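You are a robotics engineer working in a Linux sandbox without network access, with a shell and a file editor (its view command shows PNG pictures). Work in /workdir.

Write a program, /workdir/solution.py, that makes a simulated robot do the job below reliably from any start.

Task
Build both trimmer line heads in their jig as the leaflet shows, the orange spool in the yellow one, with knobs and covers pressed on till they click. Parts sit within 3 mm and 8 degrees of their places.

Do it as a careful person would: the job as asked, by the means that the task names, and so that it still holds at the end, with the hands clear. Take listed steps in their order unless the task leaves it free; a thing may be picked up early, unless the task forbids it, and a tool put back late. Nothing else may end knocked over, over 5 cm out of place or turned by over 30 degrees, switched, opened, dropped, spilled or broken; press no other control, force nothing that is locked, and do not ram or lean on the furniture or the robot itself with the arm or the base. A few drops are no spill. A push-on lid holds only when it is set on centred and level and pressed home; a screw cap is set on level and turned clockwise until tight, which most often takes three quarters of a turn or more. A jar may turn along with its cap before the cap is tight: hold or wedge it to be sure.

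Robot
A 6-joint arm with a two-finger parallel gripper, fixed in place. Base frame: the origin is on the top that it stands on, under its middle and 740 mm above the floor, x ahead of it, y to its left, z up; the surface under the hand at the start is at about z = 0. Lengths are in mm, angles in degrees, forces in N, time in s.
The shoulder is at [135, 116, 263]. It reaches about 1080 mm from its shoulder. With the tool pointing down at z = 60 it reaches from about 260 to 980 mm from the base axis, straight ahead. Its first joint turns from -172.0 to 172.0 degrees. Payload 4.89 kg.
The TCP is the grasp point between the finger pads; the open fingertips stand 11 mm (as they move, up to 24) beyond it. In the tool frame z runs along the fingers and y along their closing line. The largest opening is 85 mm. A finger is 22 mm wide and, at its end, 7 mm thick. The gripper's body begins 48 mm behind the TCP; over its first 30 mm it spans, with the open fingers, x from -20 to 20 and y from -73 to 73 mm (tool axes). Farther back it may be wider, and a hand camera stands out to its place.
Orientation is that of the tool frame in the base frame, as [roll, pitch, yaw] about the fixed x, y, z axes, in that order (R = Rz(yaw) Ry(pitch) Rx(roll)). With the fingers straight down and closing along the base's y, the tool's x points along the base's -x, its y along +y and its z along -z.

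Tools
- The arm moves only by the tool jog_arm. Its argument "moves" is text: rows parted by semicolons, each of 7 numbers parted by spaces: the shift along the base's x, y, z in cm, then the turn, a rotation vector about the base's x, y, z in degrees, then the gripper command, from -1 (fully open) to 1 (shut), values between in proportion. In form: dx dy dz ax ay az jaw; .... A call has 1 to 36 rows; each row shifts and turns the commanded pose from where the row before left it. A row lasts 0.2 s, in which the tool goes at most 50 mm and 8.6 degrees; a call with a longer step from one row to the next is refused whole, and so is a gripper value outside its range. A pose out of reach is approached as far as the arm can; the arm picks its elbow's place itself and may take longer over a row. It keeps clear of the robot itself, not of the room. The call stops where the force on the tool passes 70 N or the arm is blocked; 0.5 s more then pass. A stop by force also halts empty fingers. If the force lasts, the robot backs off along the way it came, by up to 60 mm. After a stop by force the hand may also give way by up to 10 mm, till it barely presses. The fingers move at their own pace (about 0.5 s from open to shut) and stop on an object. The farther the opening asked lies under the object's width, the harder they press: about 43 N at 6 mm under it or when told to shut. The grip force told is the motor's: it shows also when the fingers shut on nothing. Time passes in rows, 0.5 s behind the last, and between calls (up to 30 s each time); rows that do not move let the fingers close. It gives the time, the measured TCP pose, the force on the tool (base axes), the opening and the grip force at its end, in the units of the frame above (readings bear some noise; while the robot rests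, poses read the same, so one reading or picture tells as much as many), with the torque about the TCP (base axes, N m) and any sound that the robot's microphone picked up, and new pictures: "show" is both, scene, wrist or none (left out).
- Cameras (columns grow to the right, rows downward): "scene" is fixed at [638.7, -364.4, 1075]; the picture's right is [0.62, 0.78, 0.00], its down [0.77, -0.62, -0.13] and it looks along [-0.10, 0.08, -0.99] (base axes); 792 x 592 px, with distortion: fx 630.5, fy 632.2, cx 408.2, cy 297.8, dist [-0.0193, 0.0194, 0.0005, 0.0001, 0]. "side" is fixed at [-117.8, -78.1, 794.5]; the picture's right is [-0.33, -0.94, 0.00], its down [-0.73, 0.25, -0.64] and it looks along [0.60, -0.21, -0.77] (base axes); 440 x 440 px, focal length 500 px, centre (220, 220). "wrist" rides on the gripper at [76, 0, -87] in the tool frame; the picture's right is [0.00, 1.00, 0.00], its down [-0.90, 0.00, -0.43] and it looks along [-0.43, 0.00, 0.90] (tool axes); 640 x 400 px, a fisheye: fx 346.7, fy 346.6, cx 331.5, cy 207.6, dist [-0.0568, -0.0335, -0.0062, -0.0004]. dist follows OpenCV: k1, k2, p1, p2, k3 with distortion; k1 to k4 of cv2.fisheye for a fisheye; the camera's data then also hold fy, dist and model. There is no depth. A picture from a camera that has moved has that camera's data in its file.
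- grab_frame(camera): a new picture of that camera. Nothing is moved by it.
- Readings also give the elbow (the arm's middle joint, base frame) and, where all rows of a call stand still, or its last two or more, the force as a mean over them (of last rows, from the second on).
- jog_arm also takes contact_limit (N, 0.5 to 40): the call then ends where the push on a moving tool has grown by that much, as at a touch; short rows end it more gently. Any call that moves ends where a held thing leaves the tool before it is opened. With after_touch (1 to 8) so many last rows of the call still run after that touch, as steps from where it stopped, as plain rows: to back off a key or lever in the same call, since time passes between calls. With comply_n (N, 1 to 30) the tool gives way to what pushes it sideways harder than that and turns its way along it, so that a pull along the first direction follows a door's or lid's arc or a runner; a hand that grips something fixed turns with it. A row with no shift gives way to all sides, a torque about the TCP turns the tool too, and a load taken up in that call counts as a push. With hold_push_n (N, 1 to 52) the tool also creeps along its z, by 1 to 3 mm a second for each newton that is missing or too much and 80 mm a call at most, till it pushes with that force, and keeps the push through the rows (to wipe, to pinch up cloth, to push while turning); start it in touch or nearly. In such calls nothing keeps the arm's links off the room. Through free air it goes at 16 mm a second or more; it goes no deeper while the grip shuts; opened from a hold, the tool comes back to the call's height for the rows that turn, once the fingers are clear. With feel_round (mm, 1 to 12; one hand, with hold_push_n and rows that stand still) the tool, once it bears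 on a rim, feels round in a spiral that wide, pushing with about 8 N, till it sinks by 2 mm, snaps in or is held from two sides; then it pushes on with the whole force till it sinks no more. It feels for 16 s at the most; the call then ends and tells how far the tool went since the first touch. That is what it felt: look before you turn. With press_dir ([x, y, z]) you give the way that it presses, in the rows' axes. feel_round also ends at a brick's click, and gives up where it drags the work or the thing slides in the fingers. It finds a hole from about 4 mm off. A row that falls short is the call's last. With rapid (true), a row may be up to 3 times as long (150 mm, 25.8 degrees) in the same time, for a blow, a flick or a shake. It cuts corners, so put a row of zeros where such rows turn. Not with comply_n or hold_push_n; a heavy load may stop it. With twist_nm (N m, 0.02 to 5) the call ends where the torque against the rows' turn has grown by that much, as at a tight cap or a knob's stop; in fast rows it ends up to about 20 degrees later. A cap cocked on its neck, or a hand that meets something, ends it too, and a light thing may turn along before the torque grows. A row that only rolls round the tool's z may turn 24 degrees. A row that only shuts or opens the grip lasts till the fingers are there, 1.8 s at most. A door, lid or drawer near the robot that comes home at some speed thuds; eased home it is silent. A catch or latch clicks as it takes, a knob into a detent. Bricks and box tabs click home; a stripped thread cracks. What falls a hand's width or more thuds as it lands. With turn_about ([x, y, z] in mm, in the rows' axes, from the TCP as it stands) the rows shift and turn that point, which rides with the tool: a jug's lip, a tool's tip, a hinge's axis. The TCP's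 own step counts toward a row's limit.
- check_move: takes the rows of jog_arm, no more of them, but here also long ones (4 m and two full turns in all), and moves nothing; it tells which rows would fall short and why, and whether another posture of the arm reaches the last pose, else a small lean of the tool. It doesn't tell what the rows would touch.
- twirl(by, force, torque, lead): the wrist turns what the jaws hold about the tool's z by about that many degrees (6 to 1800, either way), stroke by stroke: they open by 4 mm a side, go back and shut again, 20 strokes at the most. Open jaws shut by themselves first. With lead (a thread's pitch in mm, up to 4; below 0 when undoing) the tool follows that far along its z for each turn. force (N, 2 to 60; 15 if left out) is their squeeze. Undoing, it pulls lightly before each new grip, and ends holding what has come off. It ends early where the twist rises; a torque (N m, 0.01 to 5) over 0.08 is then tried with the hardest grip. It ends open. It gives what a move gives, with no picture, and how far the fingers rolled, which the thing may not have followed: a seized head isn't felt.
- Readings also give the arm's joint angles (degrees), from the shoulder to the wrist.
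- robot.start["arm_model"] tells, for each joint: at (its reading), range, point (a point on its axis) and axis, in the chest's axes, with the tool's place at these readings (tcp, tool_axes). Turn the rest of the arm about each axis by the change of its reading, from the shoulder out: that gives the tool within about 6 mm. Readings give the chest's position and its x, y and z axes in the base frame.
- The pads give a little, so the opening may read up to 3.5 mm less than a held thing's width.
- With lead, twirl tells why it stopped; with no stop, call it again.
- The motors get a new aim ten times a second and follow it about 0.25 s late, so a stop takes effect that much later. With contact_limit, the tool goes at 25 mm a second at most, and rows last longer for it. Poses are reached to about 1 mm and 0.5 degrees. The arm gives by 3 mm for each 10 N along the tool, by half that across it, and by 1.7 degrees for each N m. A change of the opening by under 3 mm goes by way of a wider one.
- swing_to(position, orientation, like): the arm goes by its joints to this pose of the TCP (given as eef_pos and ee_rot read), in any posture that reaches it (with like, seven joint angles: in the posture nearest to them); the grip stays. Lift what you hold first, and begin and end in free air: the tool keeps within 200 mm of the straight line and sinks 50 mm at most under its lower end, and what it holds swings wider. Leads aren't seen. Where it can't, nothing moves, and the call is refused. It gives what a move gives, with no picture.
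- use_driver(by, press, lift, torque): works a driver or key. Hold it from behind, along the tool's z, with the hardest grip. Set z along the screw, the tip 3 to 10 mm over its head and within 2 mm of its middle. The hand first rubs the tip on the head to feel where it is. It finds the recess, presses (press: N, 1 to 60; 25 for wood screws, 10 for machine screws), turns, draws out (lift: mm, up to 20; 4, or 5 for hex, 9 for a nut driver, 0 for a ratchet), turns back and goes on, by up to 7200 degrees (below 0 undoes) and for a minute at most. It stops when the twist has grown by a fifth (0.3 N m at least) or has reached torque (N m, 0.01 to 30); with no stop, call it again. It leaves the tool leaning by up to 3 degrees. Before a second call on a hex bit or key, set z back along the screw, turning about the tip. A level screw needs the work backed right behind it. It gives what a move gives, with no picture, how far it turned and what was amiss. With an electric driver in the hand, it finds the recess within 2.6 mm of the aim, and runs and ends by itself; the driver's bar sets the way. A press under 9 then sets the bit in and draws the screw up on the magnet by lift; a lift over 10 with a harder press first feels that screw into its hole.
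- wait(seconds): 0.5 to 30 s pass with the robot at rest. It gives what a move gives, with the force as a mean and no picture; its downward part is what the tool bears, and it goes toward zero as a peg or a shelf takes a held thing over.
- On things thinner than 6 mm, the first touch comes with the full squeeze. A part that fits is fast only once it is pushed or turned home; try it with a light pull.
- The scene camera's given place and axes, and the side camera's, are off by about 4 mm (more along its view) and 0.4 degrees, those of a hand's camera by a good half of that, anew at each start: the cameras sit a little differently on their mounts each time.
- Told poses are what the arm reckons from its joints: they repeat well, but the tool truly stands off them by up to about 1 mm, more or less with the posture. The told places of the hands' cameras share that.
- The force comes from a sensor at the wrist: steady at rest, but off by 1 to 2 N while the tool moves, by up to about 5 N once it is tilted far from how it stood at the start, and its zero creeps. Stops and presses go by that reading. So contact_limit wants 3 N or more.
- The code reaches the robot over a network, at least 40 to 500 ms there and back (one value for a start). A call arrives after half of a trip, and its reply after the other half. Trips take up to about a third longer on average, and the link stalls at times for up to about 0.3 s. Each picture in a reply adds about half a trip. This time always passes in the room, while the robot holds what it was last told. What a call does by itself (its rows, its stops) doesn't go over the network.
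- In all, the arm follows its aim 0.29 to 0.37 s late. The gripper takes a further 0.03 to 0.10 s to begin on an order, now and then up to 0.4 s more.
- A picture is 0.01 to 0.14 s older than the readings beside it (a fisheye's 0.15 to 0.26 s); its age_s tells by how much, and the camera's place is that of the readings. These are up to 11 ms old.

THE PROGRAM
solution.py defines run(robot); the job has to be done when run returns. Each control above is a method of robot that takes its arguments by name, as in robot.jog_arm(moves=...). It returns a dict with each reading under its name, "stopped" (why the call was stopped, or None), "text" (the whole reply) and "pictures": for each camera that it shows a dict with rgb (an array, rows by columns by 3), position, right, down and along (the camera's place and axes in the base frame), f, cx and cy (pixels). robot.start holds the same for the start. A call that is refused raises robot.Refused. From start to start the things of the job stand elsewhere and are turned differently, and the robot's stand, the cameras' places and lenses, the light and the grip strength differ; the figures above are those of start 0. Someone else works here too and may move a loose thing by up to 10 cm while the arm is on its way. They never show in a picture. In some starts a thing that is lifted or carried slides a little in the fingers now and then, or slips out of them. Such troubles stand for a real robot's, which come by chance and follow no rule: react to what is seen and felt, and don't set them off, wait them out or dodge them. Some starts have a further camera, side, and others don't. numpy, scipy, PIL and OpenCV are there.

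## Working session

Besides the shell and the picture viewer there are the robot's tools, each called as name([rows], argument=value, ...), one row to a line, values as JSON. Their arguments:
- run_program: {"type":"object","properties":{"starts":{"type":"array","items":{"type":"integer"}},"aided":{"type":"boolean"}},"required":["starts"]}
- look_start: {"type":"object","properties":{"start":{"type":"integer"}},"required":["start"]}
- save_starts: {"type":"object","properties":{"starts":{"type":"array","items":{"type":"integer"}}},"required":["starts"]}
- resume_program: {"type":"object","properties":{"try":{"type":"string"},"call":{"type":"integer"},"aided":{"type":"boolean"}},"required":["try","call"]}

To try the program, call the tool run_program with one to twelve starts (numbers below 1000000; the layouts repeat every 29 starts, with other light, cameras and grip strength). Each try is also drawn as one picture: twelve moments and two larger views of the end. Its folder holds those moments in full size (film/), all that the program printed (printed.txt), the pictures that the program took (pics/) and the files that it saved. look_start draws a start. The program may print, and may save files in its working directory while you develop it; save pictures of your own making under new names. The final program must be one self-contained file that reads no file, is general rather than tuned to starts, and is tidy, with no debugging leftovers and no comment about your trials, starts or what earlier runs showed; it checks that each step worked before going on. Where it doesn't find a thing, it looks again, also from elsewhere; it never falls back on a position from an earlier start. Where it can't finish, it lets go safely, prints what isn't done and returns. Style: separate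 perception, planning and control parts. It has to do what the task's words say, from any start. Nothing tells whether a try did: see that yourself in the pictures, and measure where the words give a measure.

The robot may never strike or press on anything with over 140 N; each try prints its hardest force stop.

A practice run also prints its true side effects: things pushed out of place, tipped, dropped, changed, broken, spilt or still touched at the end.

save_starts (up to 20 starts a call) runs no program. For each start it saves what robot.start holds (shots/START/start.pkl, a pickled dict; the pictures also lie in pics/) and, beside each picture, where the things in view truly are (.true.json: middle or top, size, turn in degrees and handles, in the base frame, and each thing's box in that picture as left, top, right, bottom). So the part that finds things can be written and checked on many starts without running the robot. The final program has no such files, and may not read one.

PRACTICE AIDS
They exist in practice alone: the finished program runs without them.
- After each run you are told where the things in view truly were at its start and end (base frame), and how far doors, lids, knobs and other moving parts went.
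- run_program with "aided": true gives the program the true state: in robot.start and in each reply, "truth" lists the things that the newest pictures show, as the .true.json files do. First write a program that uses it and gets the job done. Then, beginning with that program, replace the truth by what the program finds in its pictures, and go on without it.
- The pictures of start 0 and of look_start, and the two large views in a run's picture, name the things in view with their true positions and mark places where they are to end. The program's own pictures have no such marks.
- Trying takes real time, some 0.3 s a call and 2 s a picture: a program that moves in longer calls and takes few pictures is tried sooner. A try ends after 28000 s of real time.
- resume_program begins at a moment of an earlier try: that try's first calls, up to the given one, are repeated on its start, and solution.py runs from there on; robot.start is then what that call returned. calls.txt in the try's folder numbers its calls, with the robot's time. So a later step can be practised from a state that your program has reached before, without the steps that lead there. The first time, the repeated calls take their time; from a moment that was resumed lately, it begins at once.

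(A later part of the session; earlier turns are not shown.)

```bash
cd /workdir && ls && ls src dev && wc -l src/* && cat src/00* src/05*
```

```text
dev
pics
runs
shots
solution.py
src
src_011
start0
v
dev:
a.pkl
a.txt
b.pkl
b.txt
build.sh
cal29.pkl
cam.py
col.py
common.py
exp1.py
exp2.py
exp3.py
exp4.py
hooks.py
jigs.pkl
lib.py
m2.py
measure.py
rv.py
slides.py
sol.py
summ.py
t1.py
t10.py
t11.py
t12.py
t2.py
t3.py
t4.py
t5.py
t6.py
t7.py
t8.py
t9.py

src:
00_head.py
05_parts.py
10_perception.py
20_planning.py
30_control.py
40_job.py
  103 src/00_head.py
  162 src/05_parts.py
  442 src/10_perception.py
  293 src/20_planning.py
  109 src/30_control.py
  344 src/40_job.py
 1453 total
"""Builds two trimmer line heads in their jig, in the order of the leaflet.

The file has five parts: geometry, perception (pictures to poses), planning (poses to
clear grasps and paths), control (paths to robot calls) and the job itself.
Lengths are in mm, angles in degrees, forces in N; a pose is a 4 x 4 matrix.
"""
import itertools
import re
from dataclasses import dataclass, field

import cv2
import numpy as np
from scipy.spatial.transform import Rotation


class Trouble(Exception):
    """A try did not work out; the text tells what was seen or felt."""


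class Impasse(Exception):
    """The job cannot go on."""


# ======================================================================================
# Geometry
# ======================================================================================

UP = np.array([0.0, 0.0, 1.0])


def pose(xyz=(0, 0, 0), turn=(0, 0, 0)):
    """The pose with that origin and that rotation vector."""
    result = np.eye(4)
    result[:3, :3] = Rotation.from_rotvec(np.asarray(turn, float), degrees=True).as_matrix()
    result[:3, 3] = xyz
    return result


def upright(x, y, z=0.0, yaw=0.0):
    return pose((x, y, z), (0, 0, yaw))


def inverse(frame):
    result = np.eye(4)
    result[:3, :3] = frame[:3, :3].T
    result[:3, 3] = -frame[:3, 3] @ frame[:3, :3]
    return result


def apply(frame, points):
    return np.asarray(points, float) @ frame[:3, :3].T + frame[:3, 3]


def shifted(frame, by):
    result = frame.copy()
    result[:3, 3] += by
    return result


def turn_between(first, second):
    """The rotation vector, in base axes, that turns the first pose into the second."""
    return Rotation.from_matrix(second[:3, :3] @ first[:3, :3].T).as_rotvec(degrees=True)


def yaw_of(frame):
    return np.degrees(np.arctan2(frame[1, 0], frame[0, 0]))


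def tilt_of(frame):
    return np.degrees(np.arccos(np.clip(frame[2, 2], -1, 1)))


def wrap(angle, period=360.0):
    return (angle + period / 2) % period - period / 2


def heading(angle):
    return np.array([np.cos(np.radians(angle)), np.sin(np.radians(angle)), 0.0])


def length(vectors):
    return np.linalg.norm(vectors, axis=-1)


def unit(vectors):
    return vectors / (length(vectors)[..., None] + 1e-12)


def apart(first, second):
    """The level distance between two poses."""
    return length(first[:2, 3] - second[:2, 3])


def hand_pose(xyz, yaw, lean=0.0):
    """The tool pointing down with its camera towards yaw; lean tips it about its closing line."""
    return pose(xyz, (0, 0, yaw)) @ pose(turn=(180, 0, 0)) @ pose(turn=(0, lean, 0))


def fingertip(opening):
    """How far the fingertips stand beyond the TCP: they swing forward as they close."""
    return np.sqrt(57.0 ** 2 - (opening / 2 - 5.5) ** 2) - 32.6


# ---- The parts: each has its origin under the middle of its foot. ----------------------

NO_EDGES = np.zeros((0, 6))
FINGER_WIDTH = 22.0


def arc(radius, z, count, middle=0.0, half=180.0, x=0.0):
    """Points along a level arc, each with its tangent."""
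    angles = np.radians(middle + half * ((np.arange(count) + 0.5) / count * 2 - 1))
    cos, sin, zero = np.cos(angles), np.sin(angles), np.zeros(count)
    return np.stack([x + radius * cos, radius * sin, z + zero, -sin, cos, zero], axis=1)


def segment(start, end, count):
    """Points along a straight edge, kept off its corners, each with its tangent."""
    start, end = np.array(start, float), np.array(end, float)
    along = ((np.arange(count) + 1.0) / (count + 1))[:, None]
    return np.hstack([start + along * (end - start), np.tile(unit(end - start), (count, 1))])


def mirrored(edges):
    """The edges of one quadrant, mirrored into all four."""
    return np.vstack([np.vstack(edges) * [u, v, 1, u, v, 1] for u in (1, -1) for v in (1, -1)])


def spots(*edges):
    return np.vstack(edges)[:, :3]


def in_tube(points, inner, outer, low, high, x=0.0):
    """Which points lie inside a tube; its skin is left out, so that it hides no edge of its own."""
    radius, z = np.hypot(points[..., 0] - x, points[..., 1]), points[..., 2]
    return (radius >= inner + (0.3 if inner else 0)) & (radius < outer - 0.3) & (z > low + 0.1) & (z < high - 0.3)


@dataclass(eq=False)
class Shape:
    """What a thing looks like: edges, outlines of upright cylinders, and tinted surface spots."""
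    edges: np.ndarray
    solid: callable
    barrels: list = field(default_factory=list)     # radius, lower end, upper end
    tint: str = "thing"
    inside: np.ndarray = None                       # spots that show the tint
    outside: np.ndarray = None                      # spots that do not

    def edges_from(self, eye):
        edges = [self.edges]
        for radius, low, high in self.barrels:
            swing = np.degrees(np.arccos(min(1.0, radius / (length(eye[:2]) + 1e-9))))
            for side in (swing, -swing):
                foot = radius * heading(np.degrees(np.arctan2(eye[1], eye[0])) + side)
                edges.append(segment(foot + low * UP, foot + high * UP, 4))
        return np.vstack(edges)


RING_X = 67.9                       # the yellow ring's middle in the jig; the red one is opposite
PLATE_HALF, PLATE_TOP, RING_TOP = np.array([132.0, 71.0]), 10.3, 16.8
SLOT_X, SLOT_HALF, SILL, RIM, POST, CUP_FLOOR = 39.15, 6.9, 12.8, 34.0, 27.8, 4.1
EYELET_LENGTH = 19.5


def ring_solid(points):
    return in_tube(points, 42.4, 49.0, 0, RING_TOP) & (abs(points[..., 0]) > 6.9)


def housing_solid(points):
    wall = in_tube(points, 38.2, 42.0, 0, RIM) & ((abs(points[..., 1]) > SLOT_HALF + 0.3) | (points[..., 2] < SILL - 0.3))
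    return wall | in_tube(points, 0, 6.0, 0, POST) | in_tube(points, 0, 42.0, 0, CUP_FLOOR)


def eyelet_solid(points):
    x, y = abs(points[..., 0]), abs(points[..., 1])
    return (x < 5.2) & (abs(points[..., 2] - 8) < 7.5) & ((y < 6.0) | ((x > 3.3) & (y < 9.4)))


RING = Shape(
    edges=mirrored([arc(42.4, RING_TOP, 14, 39, 39), arc(49.0, RING_TOP, 14, 39, 39),
                    segment((6.65, 42.2, RING_TOP), (6.65, 48.3, RING_TOP), 4)]),
    solid=ring_solid)
JIG = Shape(
    edges=np.vstack([RING.edges + [x, 0, 0, 0, 0, 0] for x in (RING_X, -RING_X)]),
    solid=lambda points: ring_solid(points - [RING_X, 0, 0]) | ring_solid(points + [RING_X, 0, 0]))
HOUSING = Shape(
    edges=np.vstack([arc(6.05, POST, 12), mirrored([
        arc(38.2, RIM, 14, 52, 38), arc(42.0, RIM, 14, 52, 38), arc(42.0, 0, 6, 38, 38),
        arc(38.2, SILL, 2, 4, 4), arc(42.0, SILL, 2, 4, 4),
        segment((37.6, SLOT_HALF, RIM), (41.4, SLOT_HALF, RIM), 3),
        segment((37.6, SLOT_HALF, SILL), (37.6, SLOT_HALF, RIM), 4),
        segment((41.4, SLOT_HALF, SILL), (41.4, SLOT_HALF, RIM), 4),
        segment((5.8, 42.5, 11.4), (5.8, 48.9, 11.4), 2), segment((0, 48.9, 11.4), (5.8, 48.9, 11.4), 2)])]),
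    solid=housing_solid,
    inside=spots(arc(40, RIM, 8, 90, 70), arc(40, RIM, 8, -90, 70), arc(22, CUP_FLOOR, 8), arc(3, POST, 8)),
    outside=spots(arc(55, 0, 24)))
EYELET = Shape(
    edges=mirrored([segment((5.45, -0.7, 15.8), (5.45, 9.7, 15.8), 6), segment((3.0, 6.3, 15.8), (3.0, 9.7, 15.8), 2),
                    segment((3.0, 9.7, 15.8), (5.45, 9.7, 15.8), 2), segment((-0.7, 6.3, 15.8), (3.0, 6.3, 15.8), 3)]),
    solid=eyelet_solid, tint="metal",
    inside=spots(mirrored([segment((4.2, -1, 15.8), (4.2, 10.5, 15.8), 5), segment((1, -1, 15.8), (1, 6.5, 15.8), 4)])),
    outside=spots(mirrored([segment((7.3, -1, 15.8), (7.3, 11, 15.8), 5), segment((-1, 8.4, 15.8), (2, 8.4, 15.8), 3),
                            segment((0, 12, 15.8), (7, 12, 15.8), 2)])))
SPRING = Shape(
    edges=np.vstack([arc(9.2, 15.4, 36), arc(7.3, 15.4, 24), arc(9.2, 1.0, 16)]),
    solid=lambda points: in_tube(points, 7.3, 9.2, 0, 15.4),
    inside=spots(arc(8.2, 15.4, 24), arc(9.0, 7, 12)), outside=spots(arc(12.5, 15.4, 16), arc(12.5, 0, 16)))
SPOOL = Shape(
    edges=np.vstack([arc(29.5, 21.0, 56), arc(29.4, 0, 32), arc(10.0, 38.0, 24), arc(10.0, 21.0, 12)]),
    solid=lambda points: in_tube(points, 0, 29.5, 0, 21.0) | in_tube(points, 0, 10.0, 0, 38.0),
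    barrels=[(10.0, 21.0, 38.0)], inside=spots(arc(22, 21, 16), arc(5, 39, 8)), outside=spots(arc(38, 0, 24)))
KNOB = Shape(
    edges=np.vstack([arc(16.4, 19.2, 40), arc(16.4, 0, 40)]),
    solid=lambda points: in_tube(points, 0, 16.4, 0, 19.2) | in_tube(points, 0, 13.5, 0, 24.0),
    barrels=[(16.4, 0, 19.2)], inside=spots(arc(5, 24, 6), arc(11, 24, 14)), outside=spots(arc(23, 0, 24)))
COVER = Shape(
    edges=np.vstack([arc(44.8, 6.3, 56), arc(44.8, 0, 32), arc(24.0, 17.7, 28), arc(18.3, 17.7, 28), arc(18.3, 5.4, 20)]),
    solid=lambda points: in_tube(points, 18.3, 44.8, 5.4, 6.6) | in_tube(points, 18.3, 24.0, 5.4, 17.7)
    | in_tube(points, 42, 44.8, 0, 6.3),
    inside=spots(arc(35, 6.3, 16), arc(21, 17.7, 8)), outside=spots(arc(53, 0, 24), arc(7, 0, 12)))


@dataclass(eq=False)
class Kind:
    """A kind of part: its looks, its size, and where it is gripped."""
    name: str
    shape: Shape
    radius: float
    height: float
    grip_width: float
    grip_height: float      # of the fingertips over its foot
    ledge: float = 0.0      # height of what lies under the fingertips
    least_score: float = 0.55
    keyed: bool = False     # its turn about the upright matters


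KINDS = {kind.name: kind for kind in (
    Kind("housing", HOUSING, 49.0, 34.0, 12.0, 12.0, ledge=8.0, least_score=0.6, keyed=True),
    Kind("eyelet", EYELET, 11.4, 16.5, 11.0, 4.0, keyed=True),
    Kind("spring", SPRING, 9.5, 16.0, 18.4, 3.5, least_score=0.47),
    Kind("spool", SPOOL, 29.5, 40.0, 20.0, 23.5, ledge=21.0),
    Kind("knob", KNOB, 17.5, 24.0, 33.0, 6.0, least_score=0.6),
    Kind("cover", COVER, 45.5, 19.0, 47.0, 8.0, ledge=6.5, least_score=0.57))}


@dataclass(eq=False)
class Part:
    kind: Kind
    colour: str             # empty for the kinds whose parts are all alike
    pose: np.ndarray
    score: float = 0.0      # how much it looked like its kind
    grain: float = 0.0      # the size of a pixel where it was seen
    setbacks: int = 0       # how often the hand failed to take it

    def __str__(self):
        return f"{self.colour} {self.kind.name}".strip()


# The leaflet leans back from its lower edge, which is its frame's x axis; y points behind it.
LEAFLET_HALF, LEAFLET_DEPTH, LEAFLET_HEIGHT = 210.0, 190.0, 265.0
# The plate that the robot stands on, as its two corners, and the camera post on that plate.
PLINTH = np.array([[-117.0, -218.0, 68.0], [153.0, 125.0, 101.0]])
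CAMERA_POST = np.array([-85.0, -170.0])
```

```bash
cd /workdir && cat src/10*
```

```text
# ======================================================================================
# Perception
# ======================================================================================

TABLE_COLOUR = np.array([112.0, 140.0, 104.0], np.float32)   # every picture is balanced to this


def ramp(values, low, high):
    return np.clip((values - low) / (high - low), 0, 1)


def ray_hits_box(origin, ends, low, high):
    """Which of the lines from the origin to the ends pass through the box."""
    along = ends - origin
    along = np.where(abs(along) < 1e-9, 1e-9, along)
    first, second = (np.asarray(low) - origin) / along, (np.asarray(high) - origin) / along
    enter, leave = np.minimum(first, second).max(axis=-1), np.maximum(first, second).min(axis=-1)
    return (enter < leave) & (enter < 1) & (leave > 0)


def told_camera(picture):
    camera = pose(picture["position"])
    camera[:3, :3] = Rotation.from_matrix(np.stack([picture[axis] for axis in ("right", "down", "along")], axis=1)).as_matrix()
    return camera


class View:
    """One picture with its camera. The hand camera is placed by the tool pose and its mount on the tool."""

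    def __init__(self, picture, tool=None, opening=0.0, mount=None):
        self.tool, self.opening = tool, opening
        self.camera = told_camera(picture) if mount is None else tool @ mount
        self.focal = np.array([picture["f"], picture.get("fy", picture["f"])])
        self.centre = np.array([picture["cx"], picture["cy"]])
        self.fisheye = picture.get("model") == "fisheye"
        self.dist = np.asarray(picture.get("dist", np.zeros(5)), float)
        self._read_colours(np.ascontiguousarray(picture["rgb"], np.uint8))

    def _read_colours(self, rgb):
        hsv = cv2.cvtColor(rgb, cv2.COLOR_RGB2HSV)
        green = cv2.inRange(hsv, (32, 25, 40), (85, 130, 255)) > 0
        table = np.median(rgb[green], axis=0) if green.sum() > 2000 else TABLE_COLOUR
        self.image = cv2.GaussianBlur(rgb.astype(np.float32) * np.float32(TABLE_COLOUR / table), (0, 0), 0.7)
        hue, self.saturation, value = cv2.split(cv2.cvtColor(self.image, cv2.COLOR_RGB2HSV))
        self.hue, self.value = wrap(hue - 100) + 100, value
        small = cv2.resize(np.uint8(np.clip(value, 0, 255)), None, fx=0.125, fy=0.125, interpolation=cv2.INTER_AREA)
        around = cv2.resize(cv2.medianBlur(small, 25), value.shape[::-1]).astype(np.float32)
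        table = (ramp(self.hue, 80, 92) * ramp(self.hue, 150, 135) * ramp(self.saturation, 0.1, 0.17)
                 * ramp(self.saturation, 0.42, 0.34) * ramp(value / (around + 1), 0.3, 0.42))
        red, green, blue = cv2.split(self.image)
        metal = ramp((red + blue) / 2 - 0.77 * green, 5, 26) * ramp(self.saturation, 0.55, 0.4)
        self.tints = {
            "table": table, "thing": 1 - table, "metal": metal,
            "paper": (1 - table) * ramp(value, 90, 120) * ramp(self.saturation, 0.45, 0.3),
            "yellow": ramp(self.hue, 25, 33) * ramp(self.hue, 90, 78) * ramp(self.saturation, 0.15, 0.4),
            "red": ramp(self.hue, -45, -30) * ramp(self.hue, 20, 10) * ramp(self.saturation, 0.1, 0.35)}
        scale = 1 / (8 * (self.image.mean(axis=2, keepdims=True) + 40))
        across, down = (cv2.Sobel(self.image, cv2.CV_32F, *way) * scale for way in ((1, 0), (0, 1)))
        self.structure = np.dstack([(a * b).sum(axis=2) for a, b in ((across, across), (across, down), (down, down))])

    @property
    def eye(self):
        return self.camera[:3, 3]

    def project(self, points, camera=None):
        local = apply(inverse(self.camera if camera is None else camera), points)
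        flat, k = local[..., :2], self.dist
        if self.fisheye:
            off_axis = length(flat) + 1e-9
            angle = np.minimum(np.arctan2(off_axis, local[..., 2]), 1.3)
            flat = flat * (angle * np.polyval([*k[3::-1], 1], angle ** 2) / off_axis)[..., None]
        else:
            flat = np.clip(flat / np.maximum(local[..., 2:], 1.0), -1.5, 1.5)
            flat = flat * np.polyval([k[4], k[1], k[0], 1], (flat ** 2).sum(axis=-1, keepdims=True))
        return flat * self.focal + self.centre

    def pixel_size(self, point):
        return length(point - self.eye) / self.focal[0]

    def shows(self, points):
        """Which points lie in the picture, and behind neither the fingers nor the plinth."""
        pixels = self.project(points)
        shown = (pixels > 3).all(axis=-1) & (pixels < np.array(self.value.shape[::-1]) - 4).all(axis=-1)
        shown &= ~ray_hits_box(self.eye, points, *PLINTH)
        if self.tool is None:
            return shown
        shown &= length(pixels - self.centre) < 315
        to_tool = inverse(self.tool)
        eye, ends = apply(to_tool, self.eye), apply(to_tool, points)
        shown &= eye[0] - ends[..., 0] < 1.04 * (ends[..., 2] - eye[2])       # beyond lies the hand's body
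        ends[..., 1] = abs(ends[..., 1])
        gap, tip = self.opening / 2 - 0.5, fingertip(self.opening)
        for low, high in (((-12, gap, tip - 38), (12, gap + 10, tip + 1.5)),
                          ((-10, gap, tip - 40), (10, gap + 19, tip - 5)),
                          ((-21, gap - 1, -80), (21, 76, tip - 34))):
            shown &= ~ray_hits_box(eye, ends, low, high)
        return shown

    def sample(self, layer, pixels):
        """The layer's values at these pixels, of which there may be a list or a table."""
        pixels = np.asarray(pixels, np.float32)
        table = pixels if pixels.ndim == 3 else pixels[None]
        values = cv2.remap(layer, table, None, cv2.INTER_LINEAR, borderMode=cv2.BORDER_REPLICATE)
        return values if pixels.ndim == 3 else values[0]

    def edge_strength(self, pixels, normals):
        """From 0 to 1: how clearly an edge with that normal passes through each pixel."""
        uu, uv, vv = np.moveaxis(self.sample(self.structure, pixels), -1, 0)
        u, v = normals[..., 0], normals[..., 1]
        across = np.maximum(uu * u * u + 2 * uv * u * v + vv * v * v, 0)
        contrast = np.maximum(np.sqrt(across) - np.sqrt(np.maximum(uu + vv - across, 0)), 0)
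        return contrast / (contrast + 0.06)


# ---- Fitting shapes to pictures --------------------------------------------------------

def in_sight(view, shape, frame, local_points, blockers=(), beyond=0.0):
    """Which points of a thing the view shows; blockers are shapes with poses that may hide them.

    With beyond, the line of sight has to stay free that far behind the points.
    """
    points = apply(frame, local_points)
    shown = view.shows(points)
    rays = points[:, None] + unit(view.eye - points)[:, None] * np.arange(0.8 - beyond, 85, 1.0)[:, None]
    for other, where in [(shape, frame), *blockers]:
        shown &= ~other.solid(apply(inverse(where), rays)).any(axis=1)
    return shown


def visible_edges(view, shape, frame, blockers=()):
    """The edge points that the view shows: in the thing's frame, as pixels, and their normals."""
    edges = shape.edges_from(apply(inverse(frame), view.eye))
    edges = edges[in_sight(view, shape, frame, edges[:, :3], blockers)]
    pixels = view.project(apply(frame, edges[:, :3]))
    tangents = view.project(apply(frame, edges[:, :3] + edges[:, 3:] * 0.2)) - pixels
    clear = length(tangents) > 0.04 / view.pixel_size(frame[:3, 3])
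    return edges[clear, :3], pixels[clear], unit(tangents[clear])[:, ::-1] * [1, -1]


def likeness(view, shape, frame, shifts=np.zeros((1, 3)), blockers=(), tinted=True):
    """From 0 to 1, for each shift of the pose: how much the picture looks like the shape there."""
    def pixels_of(local_points):
        points = apply(frame, local_points)
        pixels = view.project(points)
        slopes = np.stack([view.project(points + axis) - pixels for axis in np.eye(3)])
        return pixels + np.tensordot(shifts, slopes, 1)

    def mean_tint(local_points, beyond=0.0):
        shown = local_points[in_sight(view, shape, frame, local_points, blockers, beyond)]
        return view.sample(view.tints[shape.tint], pixels_of(shown)).mean(axis=1) if len(shown) > 2 else 0.5

    points, _, normals = visible_edges(view, shape, frame, blockers)
    if len(points) < 0.2 * len(shape.edges):
        return np.zeros(len(shifts))
    edges = view.edge_strength(pixels_of(points), normals).mean(axis=1)
    if not tinted or shape.inside is None:
        return edges
    return 0.65 * edges + 0.35 * (mean_tint(shape.inside) - mean_tint(shape.outside, 30))


def scan(view, shape, frames, reach, axes=np.eye(3)[:2], **options):
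    """The best of the poses, each tried at shifts of up to reach along two axes, and its likeness."""
    count = int(np.ceil(reach / (1.1 * view.pixel_size(frames[0][:3, 3]))))
    steps = np.linspace(-reach, reach, 2 * min(count, 24) + 1)
    shifts = np.array(list(itertools.product(steps, steps))) @ axes
    best, best_score = frames[0], -1.0
    for frame in frames:
        scores = likeness(view, shape, frame, shifts, **options)
        if scores.max() > best_score:
            best, best_score = shifted(frame, shifts[scores.argmax()]), float(scores.max())
    return best, best_score


def match_edges(view, shape, frame, width, blockers=()):
    """Pairs edge points of the shape with the picture's edges within width pixels of them."""
    points, pixels, normals = visible_edges(view, shape, frame, blockers)
    if not len(points):
        return points, pixels, normals, np.zeros(0)
    offsets = np.arange(-width - 1, width + 1.01, 0.25)
    profiles = view.sample(view.image, pixels[:, None] + normals[:, None] * offsets[:, None])
    slopes, offsets = length(profiles[:, 4:] - profiles[:, :-4]), offsets[3:-3]
    left, middle, right = slopes[:, :-2], slopes[:, 1:-1], slopes[:, 2:]
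    peaks = np.where((middle >= left) & (middle >= right), middle, 0)
    chosen = np.arange(len(points)), (np.sqrt(peaks) * np.exp(-(offsets / width) ** 2)).argmax(axis=1)
    bend = np.minimum(left[chosen] - 2 * middle[chosen] + right[chosen], -1e-6)
    found = offsets[chosen[1]] + 0.25 * np.clip(0.5 * (left[chosen] - right[chosen]) / bend, -1, 1)
    contrast = peaks[chosen] / (profiles.mean(axis=(1, 2)) + 40)
    return points, pixels + normals * found[:, None], normals, ramp(contrast, 0.015, 0.12)


def solve(match, residuals, spreads, widths):
    """Robust Gauss-Newton steps, matching edges anew at each search width.

    The unknowns start at zero, and are expected to lie within about their spreads of it.
    """
    spreads = np.asarray(spreads, float)
    unknowns = np.zeros(len(spreads))
    for width in widths:
        matches = match(unknowns, width)
        strength = np.concatenate([weights for *_, weights in matches])
        for _ in range(2):
            misses = residuals(unknowns, matches)
            slopes = np.stack([(residuals(unknowns + step, matches) - misses) * 100
                               for step in np.eye(len(spreads)) / 100], axis=1)
            weighted = slopes.T * strength / (1 + (misses / (0.2 * width + 0.1)) ** 2)
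            unknowns -= np.linalg.solve(weighted @ slopes + np.diag(spreads ** -2),
                                        weighted @ misses + unknowns * spreads ** -2)
    return unknowns


def edge_misses(view, frame, matches, camera=None):
    points, pixels, normals, _ = matches
    return ((view.project(apply(frame, points), camera) - pixels) * normals).sum(axis=1)


ON_TABLE = (3, 3, 0.01, 0.01, 0.01, 8)      # spreads of a fit: along, then about, the thing's axes
ON_TABLE_TWO_VIEWS = (3, 3, 0.7, 0.01, 0.01, 8)
ANY_WAY = (2, 2, 2, 3, 3, 3)


def fit(views, shape, frame, spreads=ON_TABLE, widths=(3, 2, 1.5, 1.5), blockers=()):
    """Refines a pose so that the shape's edges fall on those in the views."""
    def moved(unknowns):
        return frame @ pose(unknowns[:3], unknowns[3:])

    def match(unknowns, width):
        return [match_edges(view, shape, moved(unknowns), width, blockers) for view in views]

    def residuals(unknowns, matches):
        return np.concatenate([edge_misses(view, moved(unknowns), pairs) for view, pairs in zip(views, matches)])

    return moved(solve(match, residuals, spreads, widths))


def calibrate(views, jig, mount):
    """Refines the jig's pose and the hand camera's mount, from views all round the jig."""
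    def as_seen(view):
        frame = jig
        for reach, depths in ((12, range(-15, 16, 3)), (3, range(-2, 3))):
            frame, _ = scan(view, JIG, [shifted(frame, depth * UP) for depth in depths], reach)
        return fit([view], JIG, frame, (3, 3, 3, 0.3, 0.3, 2))

    def placed(unknowns):
        return jig @ upright(*unknowns[6:8], yaw=unknowns[8]), mount @ pose(unknowns[:3], unknowns[3:6])

    def match(unknowns, width):
        if width > 3:
            return first_matches
        frame, camera = placed(unknowns)
        for view in views:
            view.camera = view.tool @ camera
        return [match_edges(view, JIG, frame, width) for view in views]

    def residuals(unknowns, matches):
        frame, camera = placed(unknowns)
        return np.concatenate([edge_misses(view, frame, pairs, view.tool @ camera) for view, pairs in zip(views, matches)])

    first_matches = [match_edges(view, JIG, as_seen(view), 1.5) for view in views]
    return placed(solve(match, residuals, (2, 2, 3, 0.1, 0.1, 0.1, 10, 10, 3), (40, 15, 5, 3, 2, 1.5, 1.5)))


# ---- Finding things --------------------------------------------------------------------

class TopView:
    """A view redrawn from above, as if all that it shows lay at one height."""

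    def __init__(self, view, middle, half, height, step=2.0):
        self.view, self.step = view, step
        steps = np.arange(-half, half + 0.1, step)
        x, y = np.meshgrid(middle[0] + steps, middle[1] + steps)
        self.points = np.dstack([x, y, np.full_like(x, height)])
        self.pixels = view.project(self.points)
        self.known = view.shows(self.points).astype(np.float32)

    def mean(self, tint, outer, inner=0.0, least_known=0.45):
        """The mean tint over a disc or ring round each place; NaN where too little of it is known."""
        steps = np.arange(-np.ceil(outer / self.step), np.ceil(outer / self.step) + 1) * self.step
        radius = np.hypot(*np.meshgrid(steps, steps))
        kernel = np.float32((radius <= outer) & (radius >= inner))
        tinted = self.view.sample(self.view.tints[tint], self.pixels) * self.known
        total, known = (cv2.filter2D(layer, -1, kernel / kernel.sum(), borderType=cv2.BORDER_CONSTANT)
                        for layer in (tinted, self.known))
        return np.where(known > least_known, total / np.maximum(known, least_known), np.nan)

    def peaks(self, scores, least, spacing, count=12):
        """The places of the highest scores, best first."""
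        scores, found = np.nan_to_num(scores, nan=-1.0), []
        while len(found) < count and scores.max() > least:
            row, column = np.unravel_index(scores.argmax(), scores.shape)
            found.append(self.points[row, column])
            cv2.circle(scores, (int(column), int(row)), int(spacing / self.step), -1.0, -1)
        return found


def find_jig(views):
    """The jig's pose, from its yellow and its red ring, or None."""
    best, best_score = None, 0.3
    for view in views:
        top = TopView(view, (300, -250), 800, RING_TOP, 2.5)
        rings = {}
        for colour in ("yellow", "red"):
            scores = top.mean(colour, 49, 42) - top.mean(colour, 35) - top.mean("table", 35) - top.mean(colour, 62, 55)
            rings[colour] = top.peaks(scores, 0.08, 40, 4)
        for colour, side in (("yellow", 1), ("red", -1)):
            for ring in rings[colour]:
                frames = [upright(*ring[:2], yaw=yaw) @ pose((-side * RING_X, 0, 0)) for yaw in range(0, 360, 3)]
                plain = [view.sample(view.tints["table"], view.project(apply(frame, JIG.edges[::4, :3] * [1, 0.6, 1]))).mean()
                         for frame in frames]
                frames = [frame for frame, table in zip(frames, plain) if table < min(plain) + 0.05 < 0.2]
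                if frames:
                    frame = fit([view], JIG, scan(view, JIG, frames, 4)[0])
                    score = likeness(view, JIG, frame)[0] * view.shows(apply(frame, JIG.edges[:, :3])).mean()
                    if score > best_score and rings_match(view, frame):
                        best, best_score = frame, score
    return best


def rings_match(view, jig):
    """Whether the jig's yellow and red ring are where this pose has them."""
    first, second = (view.project(apply(jig, spots(arc(45.7, RING_TOP, 40, x=x)))) for x in (RING_X, -RING_X))
    lead = view.tints["yellow"] - view.tints["red"]
    return view.sample(lead, first).mean() - view.sample(lead, second).mean() > 0.3


def find_leaflet(views, jig, guess=None):
    """The pose of the leaflet that stands behind the jig, from the borders of its face, or None.

    A guess is refined, as far as the views allow.
    """
    slope = unit(np.array([0, LEAFLET_DEPTH, LEAFLET_HEIGHT]))
    along, up = np.linspace(-200, 200, 16)[:, None] * [1.0, 0, 0], np.linspace(10, 130, 8)[:, None] * slope

    def score(frames, inset):
        borders = [(along, slope)] + [(up + [side * LEAFLET_HALF, 0, 0], np.array([-side, 0, 0])) for side in (1, -1)]
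        total = np.zeros((len(frames), 3))
        for index, (points, inward) in enumerate(borders):
            inner, outer = ((points + way * inset * inward) @ frames[:, :3, :3].transpose(0, 2, 1) + frames[:, None, :3, 3]
                            for way in (1, -1))
            for view in views:
                paper, table = view.tints["paper"], view.tints["table"]
                match = view.sample(paper, view.project(inner)) * view.sample(table, view.project(outer))
                total[:, index] += (match * view.shows(inner) * view.shows(outer)).mean(axis=1)
        return total

    best = jig @ upright(0, -280, yaw=180) if guess is None else guess
    stages = [((260, 170, 8), (41, 35, 5), 9), ((24, 16, 3), (13, 13, 7), 4), ((5, 4, 0.8), (7, 7, 5), 2)]
    for halves, counts, inset in stages[:2] if guess is None else stages[1:]:
        grid = itertools.product(*(np.linspace(-half, half, count) for half, count in zip(halves, counts)))
        frames = np.array([best @ upright(x, y, yaw=yaw) for x, y, yaw in grid])
        scores = score(frames, inset)
        chosen = (scores @ [2, 1, 1] - 0.001 * length(frames[:, :3, 3] - best[:3, 3])).argmax()
        best = frames[chosen]
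    front, left, right = scores[chosen]
    return best if front > 0.4 and (guess is not None or max(left, right) > 0.3) else guess


def behind_leaflet(view, leaflet, points):
    """Which points the leaflet hides or covers."""
    slope = np.degrees(np.arctan2(LEAFLET_HEIGHT, LEAFLET_DEPTH))
    to_face = inverse(leaflet @ pose(turn=(slope, 0, 0)))
    size = np.hypot(LEAFLET_DEPTH, LEAFLET_HEIGHT)
    hidden = ray_hits_box(apply(to_face, view.eye), apply(to_face, points),
                          (-LEAFLET_HALF - 7, -7, -4), (LEAFLET_HALF + 7, size + 7, 4))
    local = apply(inverse(leaflet), points)
    return hidden | ((abs(local[..., 0]) < LEAFLET_HALF + 7) & (local[..., 1] > -5))


def colour_of(view, kind, frame):
    """The part's colour: empty for the kinds that have but one, None if it is not this kind's."""
    shown = kind.shape.inside[in_sight(view, kind.shape, frame, kind.shape.inside)]
    if len(shown) < 0.6 * len(kind.shape.inside):
        return None
    pixels = view.project(apply(frame, shown))
    hue, saturation, value = (view.sample(layer, pixels) for layer in (view.hue, view.saturation, view.value))
    if kind.name == "knob":
        return "" if np.median(value) < 85 and np.median(saturation) < 0.45 else None
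    if kind.name in ("eyelet", "spring"):
        return "" if np.median(saturation) < 0.4 else None
    hue = np.median(hue[saturation >= np.median(saturation)])
    if np.percentile(saturation, 80) < 0.12 or np.median(value) < 35:
        return None
    if kind.name == "spool":
        stem = view.sample(view.saturation, view.project(apply(frame, spots(arc(5, 39, 8)))))
        return None if np.median(stem) > 0.3 else "orange" if 5 < hue < 60 else "green" if 95 < hue < 160 else None
    return "red" if -45 < hue < 20 else "yellow" if 25 < hue < 90 else None


def recognise(view, kind, place, reach):
    """The upright part of this kind that fits best within reach of the place, or None."""
    turns = range(0, 180, 10) if kind.name == "eyelet" else [0]
    frame, _ = scan(view, kind.shape, [upright(*place[:2], yaw=yaw) for yaw in turns], reach)
    if kind.name == "housing":
        frame, _ = scan(view, kind.shape, [frame @ pose(turn=(0, 0, yaw)) for yaw in range(0, 180, 3)], 0.8)
    frame = fit([view], kind.shape, frame)
    colour = colour_of(view, kind, frame)
    if colour is None:
        return None
    return Part(kind, colour, frame, float(likeness(view, kind.shape, frame)[0]), view.pixel_size(frame[:3, 3]))


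def identify(view, kinds, place, reach):
    """The upright part of one of these kinds that stands within reach of the place, or None."""
    parts = [recognise(view, kind, place, reach) for kind in kinds]
    return max((part for part in parts if part and part.score > part.kind.least_score), key=lambda part: part.score, default=None)


def find_parts(view, jig, leaflet, middle, half):
    """The loose, upright parts that the view shows in a square round the middle."""
    top = TopView(view, middle, half + 60, 12.0)
    on_jig = abs(apply(inverse(jig), top.points)[..., :2]) < PLATE_HALF + 2
    top.known *= ~on_jig.all(axis=-1) & ~behind_leaflet(view, leaflet, top.points)
    found = []
    for names, radius, margin, fill, reach in ((("housing", "cover"), 43, 16, 0.6, 12), (("spool",), 29, 16, 0.3, 14),
                                               (("knob",), 16, 13, 0.7, 8), (("eyelet", "spring"), 10, 10, 0.25, 6)):
        bare = top.mean("table", radius + margin + 8, radius + margin, least_known=0.5)
        scores = top.mean("thing", radius, least_known=0.8) * ramp(bare, 0.55, 0.8)
        for place in top.peaks(scores, fill, 2 * radius, count=16):
            if max(abs(place[:2] - middle[:2])) < half and all(apart(pose(place), part.pose) > part.kind.radius + 5 for part in found):
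                found += filter(None, [identify(view, [KINDS[name] for name in names], place, reach)])
    return found


def held_pose(view, part):
    """Where in the tool frame the held part is, if it hangs as deep and as level as it did; and its likeness there."""
    shape, frame = part.kind.shape, view.tool @ part.pose
    turns = range(-12, 13, 2) if part.kind.name == "housing" else [0]      # its round post may turn in the fingers
    across = np.outer((1, 0.2), (1, 1, 1)) * (Rotation.from_euler("z", yaw_of(view.tool), degrees=True).as_matrix().T[:2])
    frame, _ = scan(view, shape, [frame @ pose(turn=(0, 0, turn)) for turn in turns], 3.0, across, tinted=False)
    frame = fit([view], shape, frame, (1, 1, 0.01, 0.01, 0.01, 3 if len(turns) > 1 else 0.01))
    return inverse(view.tool) @ frame, likeness(view, shape, frame, tinted=False)[0]


def table_test(view):
    """A test of whether the view shows bare table within a radius of each place."""
    def is_bare(places, radius):
        disc = np.vstack([spots(arc(share * radius, 0, 14)) for share in (0.15, 0.45, 0.75, 1.0)])
        points = places[:, None] + disc
        tints = view.sample(view.tints["table"], view.project(points))
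        return (tints.mean(axis=1) > 0.9) & view.shows(points).all(axis=1)
    return is_bare
```

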